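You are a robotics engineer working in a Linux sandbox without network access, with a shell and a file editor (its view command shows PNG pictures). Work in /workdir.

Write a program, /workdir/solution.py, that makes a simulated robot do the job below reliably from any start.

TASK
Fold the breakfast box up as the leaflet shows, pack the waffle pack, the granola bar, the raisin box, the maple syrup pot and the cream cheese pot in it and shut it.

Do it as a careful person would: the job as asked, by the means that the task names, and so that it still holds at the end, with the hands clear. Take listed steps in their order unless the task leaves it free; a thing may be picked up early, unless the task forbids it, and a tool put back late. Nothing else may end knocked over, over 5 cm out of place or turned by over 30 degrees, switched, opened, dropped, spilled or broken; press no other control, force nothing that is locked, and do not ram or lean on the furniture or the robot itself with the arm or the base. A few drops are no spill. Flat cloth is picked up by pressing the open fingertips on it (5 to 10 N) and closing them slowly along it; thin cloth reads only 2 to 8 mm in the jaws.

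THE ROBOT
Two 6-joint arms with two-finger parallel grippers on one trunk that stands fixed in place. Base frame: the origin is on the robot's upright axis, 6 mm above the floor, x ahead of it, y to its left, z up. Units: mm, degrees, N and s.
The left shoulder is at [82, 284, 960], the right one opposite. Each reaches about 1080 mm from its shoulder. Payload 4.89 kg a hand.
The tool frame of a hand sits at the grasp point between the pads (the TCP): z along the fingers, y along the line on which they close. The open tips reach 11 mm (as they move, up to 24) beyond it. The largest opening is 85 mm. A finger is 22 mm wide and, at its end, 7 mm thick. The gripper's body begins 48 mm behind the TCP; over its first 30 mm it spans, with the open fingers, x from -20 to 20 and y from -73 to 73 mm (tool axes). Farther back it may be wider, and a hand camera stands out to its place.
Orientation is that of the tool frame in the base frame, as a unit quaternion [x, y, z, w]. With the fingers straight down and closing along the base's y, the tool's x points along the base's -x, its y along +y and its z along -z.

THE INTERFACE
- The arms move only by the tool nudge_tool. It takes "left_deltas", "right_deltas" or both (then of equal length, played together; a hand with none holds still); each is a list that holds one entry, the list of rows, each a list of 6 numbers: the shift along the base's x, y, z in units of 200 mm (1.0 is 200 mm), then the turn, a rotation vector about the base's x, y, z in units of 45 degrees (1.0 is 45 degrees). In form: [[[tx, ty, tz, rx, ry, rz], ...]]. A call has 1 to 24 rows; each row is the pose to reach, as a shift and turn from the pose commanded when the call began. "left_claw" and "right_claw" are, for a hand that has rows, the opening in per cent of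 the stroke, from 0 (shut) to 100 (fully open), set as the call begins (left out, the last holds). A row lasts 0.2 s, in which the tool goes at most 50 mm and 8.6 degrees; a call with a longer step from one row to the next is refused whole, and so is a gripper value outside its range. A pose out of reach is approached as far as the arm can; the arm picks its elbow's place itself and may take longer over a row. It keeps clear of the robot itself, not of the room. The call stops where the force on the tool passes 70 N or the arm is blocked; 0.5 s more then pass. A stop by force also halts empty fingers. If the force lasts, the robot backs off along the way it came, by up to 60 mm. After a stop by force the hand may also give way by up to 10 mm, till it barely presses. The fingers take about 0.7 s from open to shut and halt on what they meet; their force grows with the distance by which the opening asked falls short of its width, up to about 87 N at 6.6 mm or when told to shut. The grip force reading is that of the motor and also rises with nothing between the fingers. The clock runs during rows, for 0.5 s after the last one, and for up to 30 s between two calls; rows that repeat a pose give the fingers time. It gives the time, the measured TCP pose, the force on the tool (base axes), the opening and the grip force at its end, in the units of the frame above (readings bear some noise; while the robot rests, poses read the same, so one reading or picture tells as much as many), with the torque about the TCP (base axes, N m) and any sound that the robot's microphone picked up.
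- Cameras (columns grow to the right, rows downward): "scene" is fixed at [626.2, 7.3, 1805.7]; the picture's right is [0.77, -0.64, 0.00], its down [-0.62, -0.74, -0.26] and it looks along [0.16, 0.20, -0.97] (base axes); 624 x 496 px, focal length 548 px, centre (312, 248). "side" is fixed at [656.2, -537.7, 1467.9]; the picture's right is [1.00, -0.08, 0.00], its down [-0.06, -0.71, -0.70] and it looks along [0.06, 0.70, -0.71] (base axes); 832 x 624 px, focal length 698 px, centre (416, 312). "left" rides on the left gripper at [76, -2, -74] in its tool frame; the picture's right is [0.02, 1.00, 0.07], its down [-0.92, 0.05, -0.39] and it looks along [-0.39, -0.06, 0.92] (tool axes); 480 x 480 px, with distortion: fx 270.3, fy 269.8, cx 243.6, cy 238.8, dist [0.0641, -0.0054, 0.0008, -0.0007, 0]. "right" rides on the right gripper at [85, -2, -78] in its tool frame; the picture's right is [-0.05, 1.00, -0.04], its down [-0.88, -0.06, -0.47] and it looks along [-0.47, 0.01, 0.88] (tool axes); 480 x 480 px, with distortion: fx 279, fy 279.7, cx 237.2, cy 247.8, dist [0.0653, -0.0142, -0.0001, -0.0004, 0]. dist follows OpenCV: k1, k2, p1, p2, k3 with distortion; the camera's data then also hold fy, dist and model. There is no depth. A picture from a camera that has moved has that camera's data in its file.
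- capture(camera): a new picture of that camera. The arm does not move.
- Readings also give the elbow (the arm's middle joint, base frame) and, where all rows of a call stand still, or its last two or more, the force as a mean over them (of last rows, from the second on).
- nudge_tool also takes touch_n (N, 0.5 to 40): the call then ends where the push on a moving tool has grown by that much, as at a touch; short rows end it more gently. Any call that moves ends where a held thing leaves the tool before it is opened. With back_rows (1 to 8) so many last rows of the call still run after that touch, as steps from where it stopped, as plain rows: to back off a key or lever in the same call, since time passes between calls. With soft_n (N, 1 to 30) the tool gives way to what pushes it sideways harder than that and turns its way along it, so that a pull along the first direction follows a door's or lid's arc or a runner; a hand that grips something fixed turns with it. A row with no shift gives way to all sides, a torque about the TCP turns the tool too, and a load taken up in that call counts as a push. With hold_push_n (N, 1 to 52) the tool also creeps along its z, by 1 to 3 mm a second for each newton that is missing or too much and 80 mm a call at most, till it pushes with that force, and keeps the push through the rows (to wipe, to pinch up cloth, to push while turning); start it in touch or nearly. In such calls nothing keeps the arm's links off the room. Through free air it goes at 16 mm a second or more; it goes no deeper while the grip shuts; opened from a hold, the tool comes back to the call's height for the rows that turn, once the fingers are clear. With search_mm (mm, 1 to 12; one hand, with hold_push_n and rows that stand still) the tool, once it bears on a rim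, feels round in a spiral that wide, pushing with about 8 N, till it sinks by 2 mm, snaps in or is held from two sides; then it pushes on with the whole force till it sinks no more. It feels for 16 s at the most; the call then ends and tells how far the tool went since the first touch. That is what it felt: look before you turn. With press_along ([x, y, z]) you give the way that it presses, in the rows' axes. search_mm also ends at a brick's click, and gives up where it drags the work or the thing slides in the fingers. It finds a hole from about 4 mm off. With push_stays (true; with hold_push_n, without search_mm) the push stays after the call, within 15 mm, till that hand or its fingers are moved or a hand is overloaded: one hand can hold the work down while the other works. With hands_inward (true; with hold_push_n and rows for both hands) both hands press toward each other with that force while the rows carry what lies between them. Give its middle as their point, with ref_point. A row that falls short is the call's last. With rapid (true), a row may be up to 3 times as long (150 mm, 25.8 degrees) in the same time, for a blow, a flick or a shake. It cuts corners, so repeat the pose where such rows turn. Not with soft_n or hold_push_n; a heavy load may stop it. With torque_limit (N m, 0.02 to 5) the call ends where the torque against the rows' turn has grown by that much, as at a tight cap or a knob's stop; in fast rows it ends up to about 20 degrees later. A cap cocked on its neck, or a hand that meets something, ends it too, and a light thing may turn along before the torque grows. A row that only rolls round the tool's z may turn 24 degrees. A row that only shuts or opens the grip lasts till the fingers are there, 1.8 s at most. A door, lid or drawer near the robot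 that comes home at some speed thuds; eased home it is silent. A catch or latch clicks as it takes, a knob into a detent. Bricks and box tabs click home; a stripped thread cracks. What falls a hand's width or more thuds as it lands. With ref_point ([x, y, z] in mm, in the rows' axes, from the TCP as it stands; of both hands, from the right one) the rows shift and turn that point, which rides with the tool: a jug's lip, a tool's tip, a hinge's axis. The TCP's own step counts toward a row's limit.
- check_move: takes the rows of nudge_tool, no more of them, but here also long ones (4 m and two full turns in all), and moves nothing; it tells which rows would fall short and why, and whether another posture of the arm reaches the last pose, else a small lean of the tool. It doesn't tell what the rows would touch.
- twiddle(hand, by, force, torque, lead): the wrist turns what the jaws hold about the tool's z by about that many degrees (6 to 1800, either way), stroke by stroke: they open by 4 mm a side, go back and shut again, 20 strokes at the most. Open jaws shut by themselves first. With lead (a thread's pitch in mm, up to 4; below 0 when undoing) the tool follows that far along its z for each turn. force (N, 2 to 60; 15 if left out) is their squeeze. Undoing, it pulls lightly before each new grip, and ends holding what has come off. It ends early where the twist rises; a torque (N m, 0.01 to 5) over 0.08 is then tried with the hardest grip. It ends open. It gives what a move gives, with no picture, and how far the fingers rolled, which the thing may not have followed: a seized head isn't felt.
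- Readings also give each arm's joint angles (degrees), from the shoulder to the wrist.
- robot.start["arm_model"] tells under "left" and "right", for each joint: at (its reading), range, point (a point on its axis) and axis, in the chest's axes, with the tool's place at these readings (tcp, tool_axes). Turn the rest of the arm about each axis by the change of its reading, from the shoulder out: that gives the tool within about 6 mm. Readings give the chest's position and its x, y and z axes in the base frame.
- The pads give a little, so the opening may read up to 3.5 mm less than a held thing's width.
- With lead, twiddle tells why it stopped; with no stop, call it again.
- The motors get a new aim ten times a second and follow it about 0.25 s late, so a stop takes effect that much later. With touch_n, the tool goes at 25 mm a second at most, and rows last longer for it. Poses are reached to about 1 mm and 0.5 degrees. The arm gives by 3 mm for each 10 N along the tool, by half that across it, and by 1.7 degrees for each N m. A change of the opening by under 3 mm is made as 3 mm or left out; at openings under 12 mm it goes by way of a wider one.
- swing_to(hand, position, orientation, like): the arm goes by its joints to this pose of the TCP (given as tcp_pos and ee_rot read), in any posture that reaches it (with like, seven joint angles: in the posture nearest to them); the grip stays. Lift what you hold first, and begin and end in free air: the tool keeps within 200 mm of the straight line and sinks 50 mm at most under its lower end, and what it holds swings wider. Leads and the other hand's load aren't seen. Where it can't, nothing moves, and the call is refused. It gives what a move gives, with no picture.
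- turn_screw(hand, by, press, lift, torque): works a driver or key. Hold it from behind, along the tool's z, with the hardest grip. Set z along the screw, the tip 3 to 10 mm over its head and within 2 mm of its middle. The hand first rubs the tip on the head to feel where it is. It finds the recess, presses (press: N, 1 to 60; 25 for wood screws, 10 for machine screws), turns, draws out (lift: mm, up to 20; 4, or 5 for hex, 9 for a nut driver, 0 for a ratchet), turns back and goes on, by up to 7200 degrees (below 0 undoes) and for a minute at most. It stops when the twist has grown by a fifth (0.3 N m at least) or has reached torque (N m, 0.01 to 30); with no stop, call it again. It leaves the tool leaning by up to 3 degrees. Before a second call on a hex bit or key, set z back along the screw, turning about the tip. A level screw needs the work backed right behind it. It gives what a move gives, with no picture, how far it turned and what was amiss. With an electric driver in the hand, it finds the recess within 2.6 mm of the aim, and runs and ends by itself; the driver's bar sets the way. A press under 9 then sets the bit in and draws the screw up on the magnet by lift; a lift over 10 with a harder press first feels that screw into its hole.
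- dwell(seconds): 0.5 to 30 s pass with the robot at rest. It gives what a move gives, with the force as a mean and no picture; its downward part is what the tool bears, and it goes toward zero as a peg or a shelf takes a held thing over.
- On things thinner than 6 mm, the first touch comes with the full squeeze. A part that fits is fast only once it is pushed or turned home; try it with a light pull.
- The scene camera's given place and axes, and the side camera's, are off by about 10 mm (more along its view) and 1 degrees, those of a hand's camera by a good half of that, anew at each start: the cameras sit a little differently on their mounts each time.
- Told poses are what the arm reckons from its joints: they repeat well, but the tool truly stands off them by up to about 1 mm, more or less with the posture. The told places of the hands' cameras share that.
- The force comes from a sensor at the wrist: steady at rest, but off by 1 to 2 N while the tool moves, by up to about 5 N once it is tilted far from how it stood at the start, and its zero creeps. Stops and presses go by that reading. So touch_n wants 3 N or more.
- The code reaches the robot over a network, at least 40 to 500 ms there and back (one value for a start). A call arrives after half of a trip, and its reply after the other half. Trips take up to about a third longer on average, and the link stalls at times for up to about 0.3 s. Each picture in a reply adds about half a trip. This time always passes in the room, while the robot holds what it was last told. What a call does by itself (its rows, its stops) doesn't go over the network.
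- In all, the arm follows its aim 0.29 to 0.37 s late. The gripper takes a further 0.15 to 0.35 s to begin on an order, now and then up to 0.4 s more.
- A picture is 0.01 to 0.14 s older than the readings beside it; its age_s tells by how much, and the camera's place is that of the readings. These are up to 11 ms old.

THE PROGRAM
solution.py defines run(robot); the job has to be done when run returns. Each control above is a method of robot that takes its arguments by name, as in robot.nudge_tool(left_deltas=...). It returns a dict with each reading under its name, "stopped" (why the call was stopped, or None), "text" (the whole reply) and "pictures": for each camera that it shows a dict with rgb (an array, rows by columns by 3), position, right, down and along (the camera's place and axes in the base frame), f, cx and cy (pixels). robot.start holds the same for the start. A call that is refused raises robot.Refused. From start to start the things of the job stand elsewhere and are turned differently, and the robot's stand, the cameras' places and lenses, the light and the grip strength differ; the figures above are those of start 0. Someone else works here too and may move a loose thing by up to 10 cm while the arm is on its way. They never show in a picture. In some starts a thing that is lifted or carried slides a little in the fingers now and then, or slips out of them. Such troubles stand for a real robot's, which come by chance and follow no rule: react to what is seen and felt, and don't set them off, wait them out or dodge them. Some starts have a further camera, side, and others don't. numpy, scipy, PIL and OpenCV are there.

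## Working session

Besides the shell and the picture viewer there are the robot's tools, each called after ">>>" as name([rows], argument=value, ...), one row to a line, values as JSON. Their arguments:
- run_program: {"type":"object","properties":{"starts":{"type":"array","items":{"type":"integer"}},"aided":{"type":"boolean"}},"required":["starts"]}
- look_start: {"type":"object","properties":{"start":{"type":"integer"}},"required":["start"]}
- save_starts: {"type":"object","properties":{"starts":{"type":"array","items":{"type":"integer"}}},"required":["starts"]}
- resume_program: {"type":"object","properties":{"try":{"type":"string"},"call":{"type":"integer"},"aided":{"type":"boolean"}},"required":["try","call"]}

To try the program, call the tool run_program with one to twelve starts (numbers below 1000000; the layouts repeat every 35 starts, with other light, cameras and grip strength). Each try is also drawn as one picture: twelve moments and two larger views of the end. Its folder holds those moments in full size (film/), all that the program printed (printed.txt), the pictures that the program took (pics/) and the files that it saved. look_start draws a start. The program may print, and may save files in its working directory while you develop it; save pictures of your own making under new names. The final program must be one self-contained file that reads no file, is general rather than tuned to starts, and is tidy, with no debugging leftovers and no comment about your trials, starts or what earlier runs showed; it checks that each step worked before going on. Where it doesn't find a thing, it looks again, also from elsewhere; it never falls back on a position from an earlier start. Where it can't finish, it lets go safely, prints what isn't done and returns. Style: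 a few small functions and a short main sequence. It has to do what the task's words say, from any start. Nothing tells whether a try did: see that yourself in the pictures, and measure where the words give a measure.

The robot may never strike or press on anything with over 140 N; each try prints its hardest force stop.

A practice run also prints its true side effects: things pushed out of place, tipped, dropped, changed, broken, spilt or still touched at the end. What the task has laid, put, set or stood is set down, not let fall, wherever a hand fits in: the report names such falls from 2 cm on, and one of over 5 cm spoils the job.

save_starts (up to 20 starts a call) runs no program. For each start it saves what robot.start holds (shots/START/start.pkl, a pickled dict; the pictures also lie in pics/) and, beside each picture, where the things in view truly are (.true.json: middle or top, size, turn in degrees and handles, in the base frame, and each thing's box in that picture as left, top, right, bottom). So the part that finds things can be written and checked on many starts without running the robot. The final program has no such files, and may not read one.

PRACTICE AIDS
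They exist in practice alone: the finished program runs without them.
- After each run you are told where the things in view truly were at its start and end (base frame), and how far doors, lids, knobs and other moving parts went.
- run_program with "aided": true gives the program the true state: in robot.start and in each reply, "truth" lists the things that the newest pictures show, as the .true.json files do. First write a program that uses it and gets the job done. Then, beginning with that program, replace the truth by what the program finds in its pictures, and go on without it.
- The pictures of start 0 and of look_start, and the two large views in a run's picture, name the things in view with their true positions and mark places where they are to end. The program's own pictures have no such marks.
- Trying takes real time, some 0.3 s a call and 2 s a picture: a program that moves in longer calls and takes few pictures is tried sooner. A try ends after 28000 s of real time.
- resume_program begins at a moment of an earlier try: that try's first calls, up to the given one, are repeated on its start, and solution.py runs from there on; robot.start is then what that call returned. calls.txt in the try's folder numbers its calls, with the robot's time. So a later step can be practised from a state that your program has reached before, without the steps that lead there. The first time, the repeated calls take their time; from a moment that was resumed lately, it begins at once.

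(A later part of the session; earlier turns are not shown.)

>>> run_program(starts=[144,148,151,154,157,162,168,173], aided=true)

```text
start 144: the program ran to its end; ended at 1681 s after 981 calls; force stops 0; side effects: none; picture: runs/044_start144/film.png
truly, at the start (base frame, mm): breakfast box middle [781.0, 296.0, 751.0], turned -11.0 degrees; waffle pack middle [752.0, -205.0, 759.0], turned 119.0 degrees; breakfast box inside top [782.0, 298.0, 752.0], turned -11.0 degrees; granola bar middle [1017.0, 18.0, 759.0], turned -105.0 degrees; raisin box middle [756.0, 27.0, 758.0], turned 147.0 degrees; maple syrup pot middle [917.0, 49.0, 759.0], turned -124.0 degrees; cream cheese pot middle [831.0, -79.0, 759.0], turned 177.0 degrees; breakfast box left side middle [656.0, 322.0, 751.0], turned to 0.0 degrees (shut 90.0, open 0.0); breakfast box left front ear middle [633.0, 206.0, 751.0], turned to -0.0 degrees (shut 90.0, open 0.0); breakfast box left back ear middle [679.0, 437.0, 751.0], turned to 0.0 degrees (shut 90.0, open 0.0); breakfast box front wall middle [758.0, 180.0, 751.0], turned to -0.0 degrees (shut 90.0, open 0.0); breakfast box back wall middle [805.0, 412.0, 751.0], turned to -0.0 degrees (shut 90.0, open 0.0); breakfast box wall top middle [752.0, 151.0, 751.0], turned to -0.0 degrees (shut 90.0, open 0.0); breakfast box inner wall middle [747.0, 122.0, 751.0], turned to -0.0 degrees (shut 90.0, open 0.0); breakfast box left lid wing middle [712.0, 550.0, 751.0], turned to 0.0 degrees (shut 90.0, open 0.0); breakfast box right side middle [907.0, 271.0, 751.0], turned to 0.0 degrees (shut 90.0, open 0.0)
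truly, at the end (base frame, mm): breakfast box middle [749.0, 75.0, 751.0], turned 0.0 degrees; waffle pack middle [705.0, 55.0, 762.0], turned 89.0 degrees; breakfast box inside top [749.0, 77.0, 752.0], turned 0.0 degrees; granola bar middle [765.0, 56.0, 762.0], turned 89.0 degrees; raisin box middle [735.0, 136.0, 761.0], turned 179.0 degrees; maple syrup pot middle [811.0, 44.0, 762.0], turned 39.0 degrees; breakfast box left back ear middle [678.0, 164.0, 777.0], turned to 89.5 degrees (shut 90.0, open 0.0); breakfast box back wall middle [750.0, 168.0, 777.0], turned to 87.6 degrees (shut 90.0, open 0.0)
truly, parts that move: breakfast box left side turns from 90 (shut) to 0 (open) degrees: 0 at the start, 0 to 149.1 on the way, 89.8 at the end; breakfast box left front ear turns from 90 (shut) to 0 (open) degrees: -0 at the start, -37.9 to 146.8 on the way, 89.6 at the end; breakfast box left back ear turns from 90 (shut) to 0 (open) degrees: 0 at the start, -18.1 to 147.1 on the way, 89.5 at the end; breakfast box front wall turns from 90 (shut) to 0 (open) degrees: -0 at the start, -0 to 90.5 on the way, 89.5 at the end; breakfast box back wall turns from 90 (shut) to 0 (open) degrees: -0 at the start, -0.3 to 90.5 on the way, 87.6 at the end; breakfast box wall top turns from 90 (shut) to 0 (open) degrees: -0 at the start, -0 to 98.5 on the way, 93.3 at the end; breakfast box inner wall turns from 90 (shut) to 0 (open) degrees: -0 at the start, -0 to 109.8 on the way, 86 at the end; breakfast box left lid wing turns from 90 (shut) to 0 (open) degrees: 0 at the start, 0 to 159.4 on the way, 90.1 at the end

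start 148: the program ran to its end; ended at 1382 s after 761 calls; force stops 0; side effects: none; picture: runs/044_start148/film.png
truly, at the start (base frame, mm): breakfast box middle [723.0, 328.0, 736.0], turned -14.0 degrees; waffle pack middle [747.0, 6.0, 745.0], turned -166.0 degrees; breakfast box inside top [723.0, 329.0, 738.0], turned -14.0 degrees; granola bar middle [908.0, -133.0, 744.0], turned -137.0 degrees; raisin box middle [627.0, 75.0, 744.0], turned -41.0 degrees; maple syrup pot middle [901.0, -6.0, 744.0], turned -105.0 degrees; cream cheese pot middle [661.0, -149.0, 744.0], turned 151.0 degrees; breakfast box left side middle [598.0, 360.0, 736.0], turned to 0.0 degrees (shut 90.0, open 0.0); breakfast box left front ear middle [569.0, 246.0, 736.0], turned to -0.0 degrees (shut 90.0, open 0.0); breakfast box left back ear middle [628.0, 473.0, 736.0], turned to 0.0 degrees (shut 90.0, open 0.0); breakfast box front wall middle [693.0, 213.0, 736.0], turned to -0.0 degrees (shut 90.0, open 0.0); breakfast box wall top middle [686.0, 184.0, 736.0], turned to -0.0 degrees (shut 90.0, open 0.0); breakfast box back wall middle [752.0, 442.0, 736.0], turned to -0.0 degrees (shut 90.0, open 0.0); breakfast box inner wall middle [678.0, 156.0, 736.0], turned to -0.0 degrees (shut 90.0, open 0.0); breakfast box left lid wing middle [667.0, 584.0, 736.0], turned to 0.0 degrees (shut 90.0, open 0.0); breakfast box lid middle [780.0, 552.0, 736.0], turned to 0.0 degrees (shut 90.0, open 0.0)
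truly, at the end (base frame, mm): breakfast box middle [694.0, 200.0, 736.0], turned 2.0 degrees; waffle pack middle [650.0, 177.0, 748.0], turned 92.0 degrees; breakfast box inside top [694.0, 201.0, 738.0], turned 2.0 degrees; granola bar middle [710.0, 181.0, 747.0], turned 92.0 degrees; raisin box middle [678.0, 258.0, 747.0], turned 2.0 degrees; maple syrup pot middle [759.0, 171.0, 747.0], turned 171.0 degrees; cream cheese pot middle [757.0, 237.0, 747.0], turned -179.0 degrees; breakfast box left back ear middle [619.0, 285.0, 763.0], turned to 89.5 degrees (shut 90.0, open 0.0); breakfast box back wall middle [691.0, 292.0, 763.0], turned to 87.6 degrees (shut 90.0, open 0.0); breakfast box left lid wing middle [597.0, 199.0, 769.0], turned to 90.3 degrees (shut 90.0, open 0.0); breakfast box left side middle [593.0, 196.0, 763.0], turned to 89.7 degrees (shut 90.0, open 0.0); breakfast box lid middle [694.0, 207.0, 790.0], turned to 91.9 degrees (shut 90.0, open 0.0); breakfast box right back ear middle [763.0, 291.0, 763.0], turned to 89.5 degrees (shut 90.0, open 0.0); breakfast box left front ear middle [626.0, 108.0, 763.0], turned to 89.6 degrees (shut 90.0, open 0.0); breakfast box right lid wing middle [790.0, 207.0, 769.0], turned to 93.6 degrees (shut 90.0, open 0.0)
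truly, parts that move: breakfast box left side turns from 90 (shut) to 0 (open) degrees: 0 at the start, 0 to 148.3 on the way, 89.7 at the end; breakfast box left front ear turns from 90 (shut) to 0 (open) degrees: -0 at the start, -34.9 to 147 on the way, 89.6 at the end; breakfast box left back ear turns from 90 (shut) to 0 (open) degrees: 0 at the start, -17.1 to 147.4 on the way, 89.5 at the end; breakfast box front wall turns from 90 (shut) to 0 (open) degrees: -0 at the start, -0 to 90.5 on the way, 89.5 at the end; breakfast box wall top turns from 90 (shut) to 0 (open) degrees: -0 at the start, -0 to 98.5 on the way, 93.1 at the end; breakfast box back wall turns from 90 (shut) to 0 (open) degrees: -0 at the start, -0.1 to 90.5 on the way, 87.6 at the end; breakfast box inner wall turns from 90 (shut) to 0 (open) degrees: -0 at the start, -0 to 109.2 on the way, 86.1 at the end; breakfast box left lid wing turns from 90 (shut) to 0 (open) degrees: 0 at the start, 0 to 156.5 on the way, 90.3 at the end

start 151: the program ran to its end; ended at 1454 s after 778 calls; force stops 0; side effects: none; picture: runs/044_start151/film.png
truly, at the start (base frame, mm): breakfast box middle [780.0, 290.0, 743.0], turned -12.0 degrees; waffle pack middle [1004.0, -168.0, 751.0], turned -174.0 degrees; breakfast box inside top [780.0, 292.0, 745.0], turned -12.0 degrees; granola bar middle [985.0, -31.0, 751.0], turned -102.0 degrees; raisin box middle [880.0, -214.0, 750.0], turned 37.0 degrees; maple syrup pot middle [818.0, -7.0, 751.0], turned 93.0 degrees; cream cheese pot middle [939.0, 62.0, 751.0], turned -107.0 degrees; breakfast box left side middle [654.0, 316.0, 743.0], turned to 0.0 degrees (shut 90.0, open 0.0); breakfast box left back ear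 middle [679.0, 431.0, 743.0], turned to 0.0 degrees (shut 90.0, open 0.0); breakfast box left front ear middle [631.0, 201.0, 743.0], turned to -0.0 degrees (shut 90.0, open 0.0); breakfast box back wall middle [804.0, 406.0, 743.0], turned to -0.0 degrees (shut 90.0, open 0.0); breakfast box left lid wing middle [713.0, 544.0, 743.0], turned to 0.0 degrees (shut 90.0, open 0.0); breakfast box front wall middle [756.0, 174.0, 743.0], turned to -0.0 degrees (shut 90.0, open 0.0); breakfast box wall top middle [750.0, 145.0, 743.0], turned to -0.0 degrees (shut 90.0, open 0.0); breakfast box lid middle [827.0, 516.0, 743.0], turned to 0.0 degrees (shut 90.0, open 0.0); breakfast box inner wall middle [744.0, 116.0, 743.0], turned to -0.0 degrees (shut 90.0, open 0.0)
truly, at the end (base frame, mm): breakfast box middle [715.0, 128.0, 743.0], turned 1.0 degrees; waffle pack middle [671.0, 105.0, 754.0], turned 91.0 degrees; granola bar middle [731.0, 108.0, 754.0], turned 91.0 degrees; maple syrup pot middle [777.0, 98.0, 754.0], turned 0.0 degrees; cream cheese pot middle [778.0, 164.0, 754.0], turned -20.0 degrees; breakfast box left back ear middle [641.0, 215.0, 770.0], turned to 89.5 degrees (shut 90.0, open 0.0); breakfast box back wall middle [713.0, 220.0, 770.0], turned to 87.5 degrees (shut 90.0, open 0.0); breakfast box left lid wing middle [618.0, 129.0, 777.0], turned to 90.1 degrees (shut 90.0, open 0.0); breakfast box left side middle [613.0, 126.0, 770.0], turned to 89.8 degrees (shut 90.0, open 0.0); breakfast box lid middle [715.0, 135.0, 798.0], turned to 91.3 degrees (shut 90.0, open 0.0); breakfast box right back ear middle [786.0, 217.0, 770.0], turned to 89.5 degrees (shut 90.0, open 0.0)
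truly, parts that move: breakfast box left side turns from 90 (shut) to 0 (open) degrees: 0 at the start, 0 to 150 on the way, 89.8 at the end; breakfast box left back ear turns from 90 (shut) to 0 (open) degrees: 0 at the start, -20.3 to 147 on the way, 89.5 at the end; breakfast box left front ear turns from 90 (shut) to 0 (open) degrees: -0 at the start, -41.4 to 147.1 on the way, 89.6 at the end; breakfast box back wall turns from 90 (shut) to 0 (open) degrees: -0 at the start, -0 to 90.5 on the way, 87.5 at the end; breakfast box left lid wing turns from 90 (shut) to 0 (open) degrees: 0 at the start, 0 to 157.6 on the way, 90.1 at the end; breakfast box front wall turns from 90 (shut) to 0 (open) degrees: -0 at the start, -0 to 90.5 on the way, 89.5 at the end; breakfast box wall top turns from 90 (shut) to 0 (open) degrees: -0 at the start, -0 to 98.5 on the way, 91.2 at the end; breakfast box lid turns from 90 (shut) to 0 (open) degrees: 0 at the start, -0.6 to 91.3 on the way, 91.3 at the end

start 154: the program ran to its end; ended at 1138 s after 550 calls; force stops 0; side effects: none; picture: runs/044_start154/film.png
truly, at the start (base frame, mm): breakfast box middle [757.0, 261.0, 733.0], turned 49.0 degrees; waffle pack middle [846.0, -2.0, 742.0], turned -116.0 degrees; breakfast box inside top [756.0, 263.0, 734.0], turned 49.0 degrees; granola bar middle [777.0, -216.0, 740.0], turned -14.0 degrees; raisin box middle [660.0, -10.0, 740.0], turned 155.0 degrees; maple syrup pot middle [856.0, -139.0, 740.0], turned 109.0 degrees; cream cheese pot middle [1013.0, 70.0, 740.0], turned -10.0 degrees; breakfast box left back ear middle [584.0, 242.0, 733.0], turned to 0.0 degrees (shut 90.0, open 0.0); breakfast box back wall middle [668.0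, 339.0, 733.0], turned to -0.0 degrees (shut 90.0, open 0.0); breakfast box left lid wing middle [503.0, 327.0, 733.0], turned to 0.0 degrees (shut 90.0, open 0.0); breakfast box lid middle [583.0, 413.0, 733.0], turned to -0.0 degrees (shut 90.0, open 0.0); breakfast box left side middle [673.0, 165.0, 733.0], turned to 0.0 degrees (shut 90.0, open 0.0); breakfast box lid flap middle [501.0, 484.0, 733.0], turned to -0.0 degrees (shut 90.0, open 0.0); breakfast box right lid wing middle [657.0, 504.0, 733.0], turned to 0.0 degrees (shut 90.0, open 0.0); breakfast box right back ear middle [752.0, 435.0, 733.0], turned to 0.0 degrees (shut 90.0, open 0.0); breakfast box right side middle [841.0, 358.0, 733.0], turned to 0.0 degrees (shut 90.0, open 0.0)
truly, at the end (base frame, mm): breakfast box middle [645.0, 244.0, 733.0], turned 1.0 degrees; waffle pack middle [850.0, -25.0, 742.0], turned 0.0 degrees; breakfast box inside top [645.0, 246.0, 735.0], turned 1.0 degrees; granola bar middle [777.0, -216.0, 740.0], turned -14.0 degrees; raisin box middle [660.0, -10.0, 740.0], turned 155.0 degrees; maple syrup pot middle [856.0, -139.0, 740.0], turned 109.0 degrees; cream cheese pot middle [912.0, -102.0, 740.0], turned -1.0 degrees; breakfast box left lid wing middle [521.0, 476.0, 733.0], turned to -0.0 degrees (shut 90.0, open 0.0); breakfast box left back ear middle [570.0, 333.0, 760.0], turned to 86.6 degrees (shut 90.0, open 0.0); breakfast box lid middle [639.0, 476.0, 733.0], turned to 0.0 degrees (shut 90.0, open 0.0); breakfast box back wall middle [642.0, 363.0, 733.0], turned to -0.0 degrees (shut 90.0, open 0.0); breakfast box left side middle [543.0, 242.0, 760.0], turned to 90.0 degrees (shut 90.0, open 0.0); breakfast box lid flap middle [636.0, 584.0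, 733.0], turned to 0.0 degrees (shut 90.0, open 0.0); breakfast box right back ear middle [714.0, 336.0, 759.0], turned to 86.9 degrees (shut 90.0, open 0.0); breakfast box right lid wing middle [757.0, 482.0, 733.0], turned to 0.1 degrees (shut 90.0, open 0.0); breakfast box left front ear middle [575.0, 153.0, 760.0], turned to 87.3 degrees (shut 90.0, open 0.0)
truly, parts that move: breakfast box left back ear turns from 90 (shut) to 0 (open) degrees: 0 at the start, -21.6 to 146.8 on the way, 86.6 at the end; breakfast box back wall turns from 90 (shut) to 0 (open) degrees: -0 at the start, -0.1 to -0 on the way, -0 at the end; breakfast box left lid wing turns from 90 (shut) to 0 (open) degrees: 0 at the start, 0 to 0 on the way, -0 at the end; breakfast box lid turns from 90 (shut) to 0 (open) degrees: -0 at the start, -0 to -0 on the way, 0 at the end; breakfast box left side turns from 90 (shut) to 0 (open) degrees: 0 at the start, 0 to 150.1 on the way, 90 at the end; breakfast box lid flap turns from 90 (shut) to 0 (open) degrees: -0 at the start, -0 to -0 on the way, 0 at the end; breakfast box right lid wing turns from 90 (shut) to 0 (open) degrees: 0 at the start, 0 to 0.1 on the way, 0.1 at the end; breakfast box right back ear turns from 90 (shut) to 0 (open) degrees: 0 at the start, -46.2 to 147.2 on the way, 86.9 at the end

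start 157: the program ran to its end; ended at 1553 s after 849 calls; force stops 0; side effects: none; picture: runs/044_start157/film.png
truly, at the start (base frame, mm): breakfast box middle [798.0, 22.0, 733.0], turned 4.0 degrees; waffle pack middle [866.0, -249.0, 742.0], turned 87.0 degrees; breakfast box inside top [798.0, 24.0, 734.0], turned 4.0 degrees; granola bar middle [818.0, -433.0, 740.0], turned 79.0 degrees; raisin box middle [942.0, -179.0, 740.0], turned -24.0 degrees; maple syrup pot middle [800.0, -205.0, 741.0], turned 82.0 degrees; cream cheese pot middle [943.0, -423.0, 741.0], turned -17.0 degrees; breakfast box left back ear middle [662.0, 130.0, 733.0], turned to 0.0 degrees (shut 90.0, open 0.0); breakfast box left side middle [671.0, 13.0, 733.0], turned to 0.0 degrees (shut 90.0, open 0.0); breakfast box left lid wing middle [664.0, 247.0, 733.0], turned to 0.0 degrees (shut 90.0, open 0.0); breakfast box back wall middle [790.0, 140.0, 733.0], turned to -0.0 degrees (shut 90.0, open 0.0); breakfast box lid middle [781.0, 253.0, 733.0], turned to 0.0 degrees (shut 90.0, open 0.0); breakfast box left front ear middle [680.0, -105.0, 733.0], turned to -0.0 degrees (shut 90.0, open 0.0); breakfast box right back ear middle [917.0, 149.0, 733.0], turned to 0.0 degrees (shut 90.0, open 0.0); breakfast box front wall middle [807.0, -96.0, 733.0], turned to -0.0 degrees (shut 90.0, open 0.0); breakfast box lid flap middle [773.0, 361.0, 733.0], turned to 0.0 degrees (shut 90.0, open 0.0)
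truly, at the end (base frame, mm): breakfast box middle [758.0, 62.0, 733.0], turned -6.0 degrees; waffle pack middle [712.0, 47.0, 745.0], turned 84.0 degrees; breakfast box inside top [758.0, 63.0, 734.0], turned -6.0 degrees; granola bar middle [772.0, 41.0, 743.0], turned 84.0 degrees; raisin box middle [750.0, 124.0, 743.0], turned 174.0 degrees; maple syrup pot middle [816.0, 26.0, 744.0], turned -7.0 degrees; cream cheese pot middle [824.0, 91.0, 744.0], turned -7.0 degrees; breakfast box left back ear middle [696.0, 157.0, 759.0], turned to 89.5 degrees (shut 90.0, open 0.0)
truly, parts that move: breakfast box left back ear turns from 90 (shut) to 0 (open) degrees: 0 at the start, -22.4 to 147.4 on the way, 89.5 at the end; breakfast box left side turns from 90 (shut) to 0 (open) degrees: 0 at the start, 0 to 150.5 on the way, 89.9 at the end; breakfast box left lid wing turns from 90 (shut) to 0 (open) degrees: 0 at the start, 0 to 159 on the way, 90.3 at the end; breakfast box back wall turns from 90 (shut) to 0 (open) degrees: -0 at the start, -0 to 90.5 on the way, 87.5 at the end; breakfast box lid turns from 90 (shut) to 0 (open) degrees: 0 at the start, -0.7 to 90.7 on the way, 90.7 at the end; breakfast box left front ear turns from 90 (shut) to 0 (open) degrees: -0 at the start, -43.5 to 147.6 on the way, 89.6 at the end; breakfast box right back ear turns from 90 (shut) to 0 (open) degrees: 0 at the start, -33.1 to 146.6 on the way, 89.5 at the end; breakfast box front wall turns from 90 (shut) to 0 (open) degrees: -0 at the start, -0 to 90.5 on the way, 89.5 at the end

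start 162: the program ran to its end; ended at 1758 s after 941 calls; force stops 0; side effects: none; picture: runs/044_start162/film.png
truly, at the start (base frame, mm): breakfast box middle [772.0, 312.0, 745.0], turned 9.0 degrees; waffle pack middle [999.0, 35.0, 754.0], turned -146.0 degrees; breakfast box inside top [771.0, 314.0, 746.0], turned 9.0 degrees; granola bar middle [741.0, 24.0, 752.0], turned 43.0 degrees; raisin box middle [750.0, -144.0, 752.0], turned 142.0 degrees; maple syrup pot middle [822.0, 85.0, 753.0], turned -29.0 degrees; cream cheese pot middle [634.0, 122.0, 753.0], turned 174.0 degrees; breakfast box left back ear middle [627.0, 408.0, 745.0], turned to 0.0 degrees (shut 90.0, open 0.0); breakfast box left side middle [645.0, 292.0, 745.0], turned to 0.0 degrees (shut 90.0, open 0.0); breakfast box left lid wing middle [619.0, 526.0, 745.0], turned to 0.0 degrees (shut 90.0, open 0.0); breakfast box left front ear middle [663.0, 176.0, 745.0], turned to -0.0 degrees (shut 90.0, open 0.0); breakfast box back wall middle [753.0, 429.0, 745.0], turned to -0.0 degrees (shut 90.0, open 0.0); breakfast box lid middle [736.0, 541.0, 745.0], turned to 0.0 degrees (shut 90.0, open 0.0); breakfast box front wall middle [790.0, 195.0, 745.0], turned to -0.0 degrees (shut 90.0, open 0.0)
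truly, at the end (base frame, mm): breakfast box middle [721.0, 115.0, 745.0], turned 3.0 degrees; waffle pack middle [678.0, 94.0, 757.0], turned 93.0 degrees; breakfast box inside top [721.0, 116.0, 746.0], turned 3.0 degrees; granola bar middle [737.0, 97.0, 755.0], turned 92.0 degrees; raisin box middle [704.0, 174.0, 755.0], turned -177.0 degrees; maple syrup pot middle [783.0, 88.0, 756.0], turned 1.0 degrees; cream cheese pot middle [781.0, 154.0, 756.0], turned 2.0 degrees; breakfast box left back ear middle [645.0, 200.0, 771.0], turned to 89.5 degrees (shut 90.0, open 0.0); breakfast box back wall middle [717.0, 207.0, 771.0], turned to 87.5 degrees (shut 90.0, open 0.0); breakfast box left lid wing middle [624.0, 113.0, 780.0], turned to 90.2 degrees (shut 90.0, open 0.0); breakfast box left side middle [619.0, 110.0, 771.0], turned to 89.8 degrees (shut 90.0, open 0.0); breakfast box right back ear middle [789.0, 207.0, 771.0], turned to 89.5 degrees (shut 90.0, open 0.0); breakfast box lid middle [721.0, 122.0, 800.0], turned to 90.8 degrees (shut 90.0, open 0.0)
truly, parts that move: breakfast box left back ear turns from 90 (shut) to 0 (open) degrees: 0 at the start, -21.9 to 146.6 on the way, 89.5 at the end; breakfast box left side turns from 90 (shut) to 0 (open) degrees: 0 at the start, 0 to 150.3 on the way, 89.8 at the end; breakfast box left lid wing turns from 90 (shut) to 0 (open) degrees: 0 at the start, 0 to 161.2 on the way, 90.2 at the end; breakfast box left front ear turns from 90 (shut) to 0 (open) degrees: -0 at the start, -43 to 147 on the way, 89.6 at the end; breakfast box back wall turns from 90 (shut) to 0 (open) degrees: -0 at the start, -0.1 to 90.5 on the way, 87.5 at the end; breakfast box lid turns from 90 (shut) to 0 (open) degrees: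 0 at the start, -0.7 to 90.8 on the way, 90.8 at the end; breakfast box front wall turns from 90 (shut) to 0 (open) degrees: -0 at the start, -0 to 90.5 on the way, 89.5 at the end; breakfast box lid flap turns from 90 (shut) to 0 (open) degrees: 0 at the start, 0 to 119.2 on the way, 88.6 at the end

start 168: the program ran to its end; ended at 1364 s after 725 calls; force stops 0; side effects: none; picture: runs/044_start168/film.png
truly, at the start (base frame, mm): breakfast box middle [844.0, 219.0, 732.0], turned -8.0 degrees; waffle pack middle [859.0, -192.0, 740.0], turned -42.0 degrees; breakfast box inside top [844.0, 221.0, 733.0], turned -8.0 degrees; granola bar middle [1019.0, -66.0, 739.0], turned -55.0 degrees; raisin box middle [735.0, -188.0, 739.0], turned -178.0 degrees; maple syrup pot middle [751.0, -67.0, 740.0], turned 81.0 degrees; cream cheese pot middle [773.0, -284.0, 740.0], turned -43.0 degrees; breakfast box left back ear middle [733.0, 353.0, 732.0], turned to 0.0 degrees (shut 90.0, open 0.0); breakfast box left side middle [717.0, 237.0, 732.0], turned to 0.0 degrees (shut 90.0, open 0.0); breakfast box back wall middle [860.0, 336.0, 732.0], turned to -0.0 degrees (shut 90.0, open 0.0); breakfast box left lid wing middle [760.0, 468.0, 732.0], turned to 0.0 degrees (shut 90.0, open 0.0); breakfast box left front ear middle [700.0, 121.0, 732.0], turned to -0.0 degrees (shut 90.0, open 0.0); breakfast box lid middle [876.0, 448.0, 732.0], turned to 0.0 degrees (shut 90.0, open 0.0); breakfast box front wall middle [827.0, 102.0, 732.0], turned to -0.0 degrees (shut 90.0, open 0.0); breakfast box wall top middle [823.0, 73.0, 732.0], turned to -0.0 degrees (shut 90.0, open 0.0); breakfast box right back ear middle [987.0, 318.0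, 732.0], turned to 0.0 degrees (shut 90.0, open 0.0)
truly, at the end (base frame, mm): breakfast box middle [723.0, 106.0, 732.0], turned 1.0 degrees; waffle pack middle [680.0, 84.0, 743.0], turned 91.0 degrees; breakfast box inside top [723.0, 108.0, 733.0], turned 1.0 degrees; granola bar middle [739.0, 86.0, 742.0], turned 90.0 degrees; raisin box middle [709.0, 165.0, 742.0], turned -179.0 degrees; maple syrup pot middle [785.0, 75.0, 743.0], turned 0.0 degrees; cream cheese pot middle [787.0, 142.0, 743.0], turned -150.0 degrees; breakfast box left back ear middle [649.0, 194.0, 758.0], turned to 89.5 degrees (shut 90.0, open 0.0); breakfast box back wall middle [722.0, 198.0, 759.0], turned to 88.6 degrees (shut 90.0, open 0.0); breakfast box left lid wing middle [626.0, 108.0, 765.0], turned to 90.5 degrees (shut 90.0, open 0.0)
truly, parts that move: breakfast box left back ear turns from 90 (shut) to 0 (open) degrees: 0 at the start, -25.7 to 146.9 on the way, 89.5 at the end; breakfast box left side turns from 90 (shut) to 0 (open) degrees: 0 at the start, 0 to 152 on the way, 89.9 at the end; breakfast box back wall turns from 90 (shut) to 0 (open) degrees: -0 at the start, -0.2 to 90.5 on the way, 88.6 at the end; breakfast box left lid wing turns from 90 (shut) to 0 (open) degrees: 0 at the start, 0 to 160.6 on the way, 90.5 at the end; breakfast box left front ear turns from 90 (shut) to 0 (open) degrees: -0 at the start, -49.2 to 147 on the way, 89.6 at the end; breakfast box lid turns from 90 (shut) to 0 (open) degrees: 0 at the start, -1.4 to 91.1 on the way, 91.1 at the end; breakfast box front wall turns from 90 (shut) to 0 (open) degrees: -0 at the start, -0 to 90.4 on the way, 89.5 at the end; breakfast box wall top turns from 90 (shut) to 0 (open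) degrees: -0 at the start, -0 to 98.5 on the way, 90.1 at the end

start 173: the program ran to its end; ended at 1419 s after 769 calls; force stops 0; side effects: none; picture: runs/044_start173/film.png
truly, at the start (base frame, mm): breakfast box middle [753.0, 340.0, 742.0], turned 23.0 degrees; waffle pack middle [673.0, -185.0, 750.0], turned -107.0 degrees; breakfast box inside top [752.0, 342.0, 744.0], turned 23.0 degrees; granola bar middle [873.0, -47.0, 750.0], turned -136.0 degrees; raisin box middle [766.0, -7.0, 750.0], turned -25.0 degrees; maple syrup pot middle [669.0, 46.0, 751.0], turned -84.0 degrees; cream cheese pot middle [855.0, -142.0, 751.0], turned 115.0 degrees; breakfast box left side middle [634.0, 291.0, 742.0], turned to 0.0 degrees (shut 90.0, open 0.0); breakfast box left back ear middle [589.0, 399.0, 742.0], turned to 0.0 degrees (shut 90.0, open 0.0); breakfast box back wall middle [707.0, 450.0, 742.0], turned to -0.0 degrees (shut 90.0, open 0.0); breakfast box left front ear middle [680.0, 183.0, 742.0], turned to -0.0 degrees (shut 90.0, open 0.0); breakfast box front wall middle [798.0, 231.0, 742.0], turned to -0.0 degrees (shut 90.0, open 0.0); breakfast box wall top middle [810.0, 204.0, 742.0], turned to -0.0 degrees (shut 90.0, open 0.0); breakfast box inner wall middle [821.0, 177.0, 742.0], turned to -0.0 degrees (shut 90.0, open 0.0); breakfast box left lid wing middle [553.0, 511.0, 742.0], turned to 0.0 degrees (shut 90.0, open 0.0); breakfast box right side middle [871.0, 390.0, 742.0], turned to 0.0 degrees (shut 90.0, open 0.0)
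truly, at the end (base frame, mm): breakfast box middle [711.0, 185.0, 742.0], turned 0.0 degrees; waffle pack middle [667.0, 164.0, 753.0], turned 90.0 degrees; breakfast box inside top [711.0, 186.0, 744.0], turned 0.0 degrees; granola bar middle [727.0, 165.0, 753.0], turned 90.0 degrees; raisin box middle [698.0, 244.0, 753.0], turned 180.0 degrees; maple syrup pot middle [772.0, 153.0, 754.0], turned -2.0 degrees; cream cheese pot middle [775.0, 218.0, 754.0], turned -151.0 degrees; breakfast box left back ear middle [639.0, 273.0, 769.0], turned to 89.5 degrees (shut 90.0, open 0.0); breakfast box back wall middle [711.0, 277.0, 769.0], turned to 87.5 degrees (shut 90.0, open 0.0); breakfast box left lid wing middle [614.0, 188.0, 778.0], turned to 90.2 degrees (shut 90.0, open 0.0); breakfast box left side middle [609.0, 185.0, 769.0], turned to 89.9 degrees (shut 90.0, open 0.0); breakfast box lid middle [711.0, 192.0, 799.0], turned to 90.3 degrees (shut 90.0, open 0.0); breakfast box right back ear middle [784.0, 273.0, 769.0], turned to 89.4 degrees (shut 90.0, open 0.0)
truly, parts that move: breakfast box left side turns from 90 (shut) to 0 (open) degrees: 0 at the start, 0 to 150.3 on the way, 89.9 at the end; breakfast box left back ear turns from 90 (shut) to 0 (open) degrees: 0 at the start, -21.7 to 146.8 on the way, 89.5 at the end; breakfast box back wall turns from 90 (shut) to 0 (open) degrees: -0 at the start, -0.1 to 90.5 on the way, 87.5 at the end; breakfast box left front ear turns from 90 (shut) to 0 (open) degrees: -0 at the start, -42.7 to 146.7 on the way, 89.6 at the end; breakfast box front wall turns from 90 (shut) to 0 (open) degrees: -0 at the start, -0 to 90.5 on the way, 89.5 at the end; breakfast box wall top turns from 90 (shut)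 to 0 (open) degrees: -0 at the start, -0 to 98.5 on the way, 92.5 at the end; breakfast box inner wall turns from 90 (shut) to 0 (open) degrees: -0 at the start, -0 to 108.9 on the way, 86.7 at the end; breakfast box left lid wing turns from 90 (shut) to 0 (open) degrees: 0 at the start, 0 to 157.8 on the way, 90.2 at the end
```

```bash
cd /workdir; ./sm 044
```

```text
start144 8 moves; gf 2 2 2 2 3 2 1 ; seen 90 90 95 75 70 90 ; minloc 0.68; The box is folded, packed and shut.
start148 6 moves; gf 2 2 1 2 1 1 ; seen 85 90 95 115 70 90 ; minloc 0.65; The box is folded, packed and shut.
   ! 556 stopped in row 16 (right hand): the force on the tool changed by as much as
start151 6 moves; gf 2 3 4 2 2 2 ; seen 90 90 95 115 70 90 ; minloc 0.70; The box is folded, packed and shut.
start154 2 moves; gf 1 1 ; seen 0 85 0 5 90 ; minloc 0.73; Not done: folding the box, packing the food, shutting the box; the front wall's tabs did not click home
start157 7 moves; gf 2 2 2 2 1 1 2 ; seen 80 85 95 10 105 70 88 ; minloc 0.71; The box is folded, packed and shut.
start162 9 moves; gf 3 1 2 2 2 1 1 2 ; seen 85 90 95 115 70 88 ; minloc 0.70; The box is folded, packed and shut.
start168 6 moves; gf 2 2 3 3 1 1 ; seen 80 90 95 115 70 90 ; minloc 0.70; The box is folded, packed and shut.
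start173 6 moves; gf 2 1 2 1 1 2 ; seen 115 90 95 115 70 88 ; minloc 0.70; The box is folded, packed and shut.
```

```bash
cd /workdir && ls && wc -l src/*.py main.py
```

```text
bd
core.py
dbg.py
dev.py
e1.py
e2.py
e3.py
e4.py
e5.py
ends.pkl
f1.py
f2.py
g1.py
g2.py
g3.py
g3_pinch.py
g3_shut.py
g4.py
g5.py
g6.py
g7.py
g8.py
g9.py
layouts.pkl
lg
lib.py
lib2.py
lp
m.py
main.py
mont.py
mont2.py
ortho.py
parts.py
pics
pn
rp.py
runs
shots
sm
solution.py
src
start0
t1.py
t10.py
t11.py
t12.py
t13.py
t14.py
t15.py
t2.py
t3.py
t4.py
t5.py
t6.py
t7.py
t8.py
t8b.py
t9.py
v
vis0.py
   70 src/a_geometry.py
   76 src/b_box.py
  108 src/c_vision.py
  113 src/d_food.py
  144 src/e_hand.py
   48 src/f_find.py
  202 src/g_fold.py
  170 src/h_pack.py
   82 src/i_shut.py
   47 src/y_dbg.py
   34 main.py
 1094 total
```

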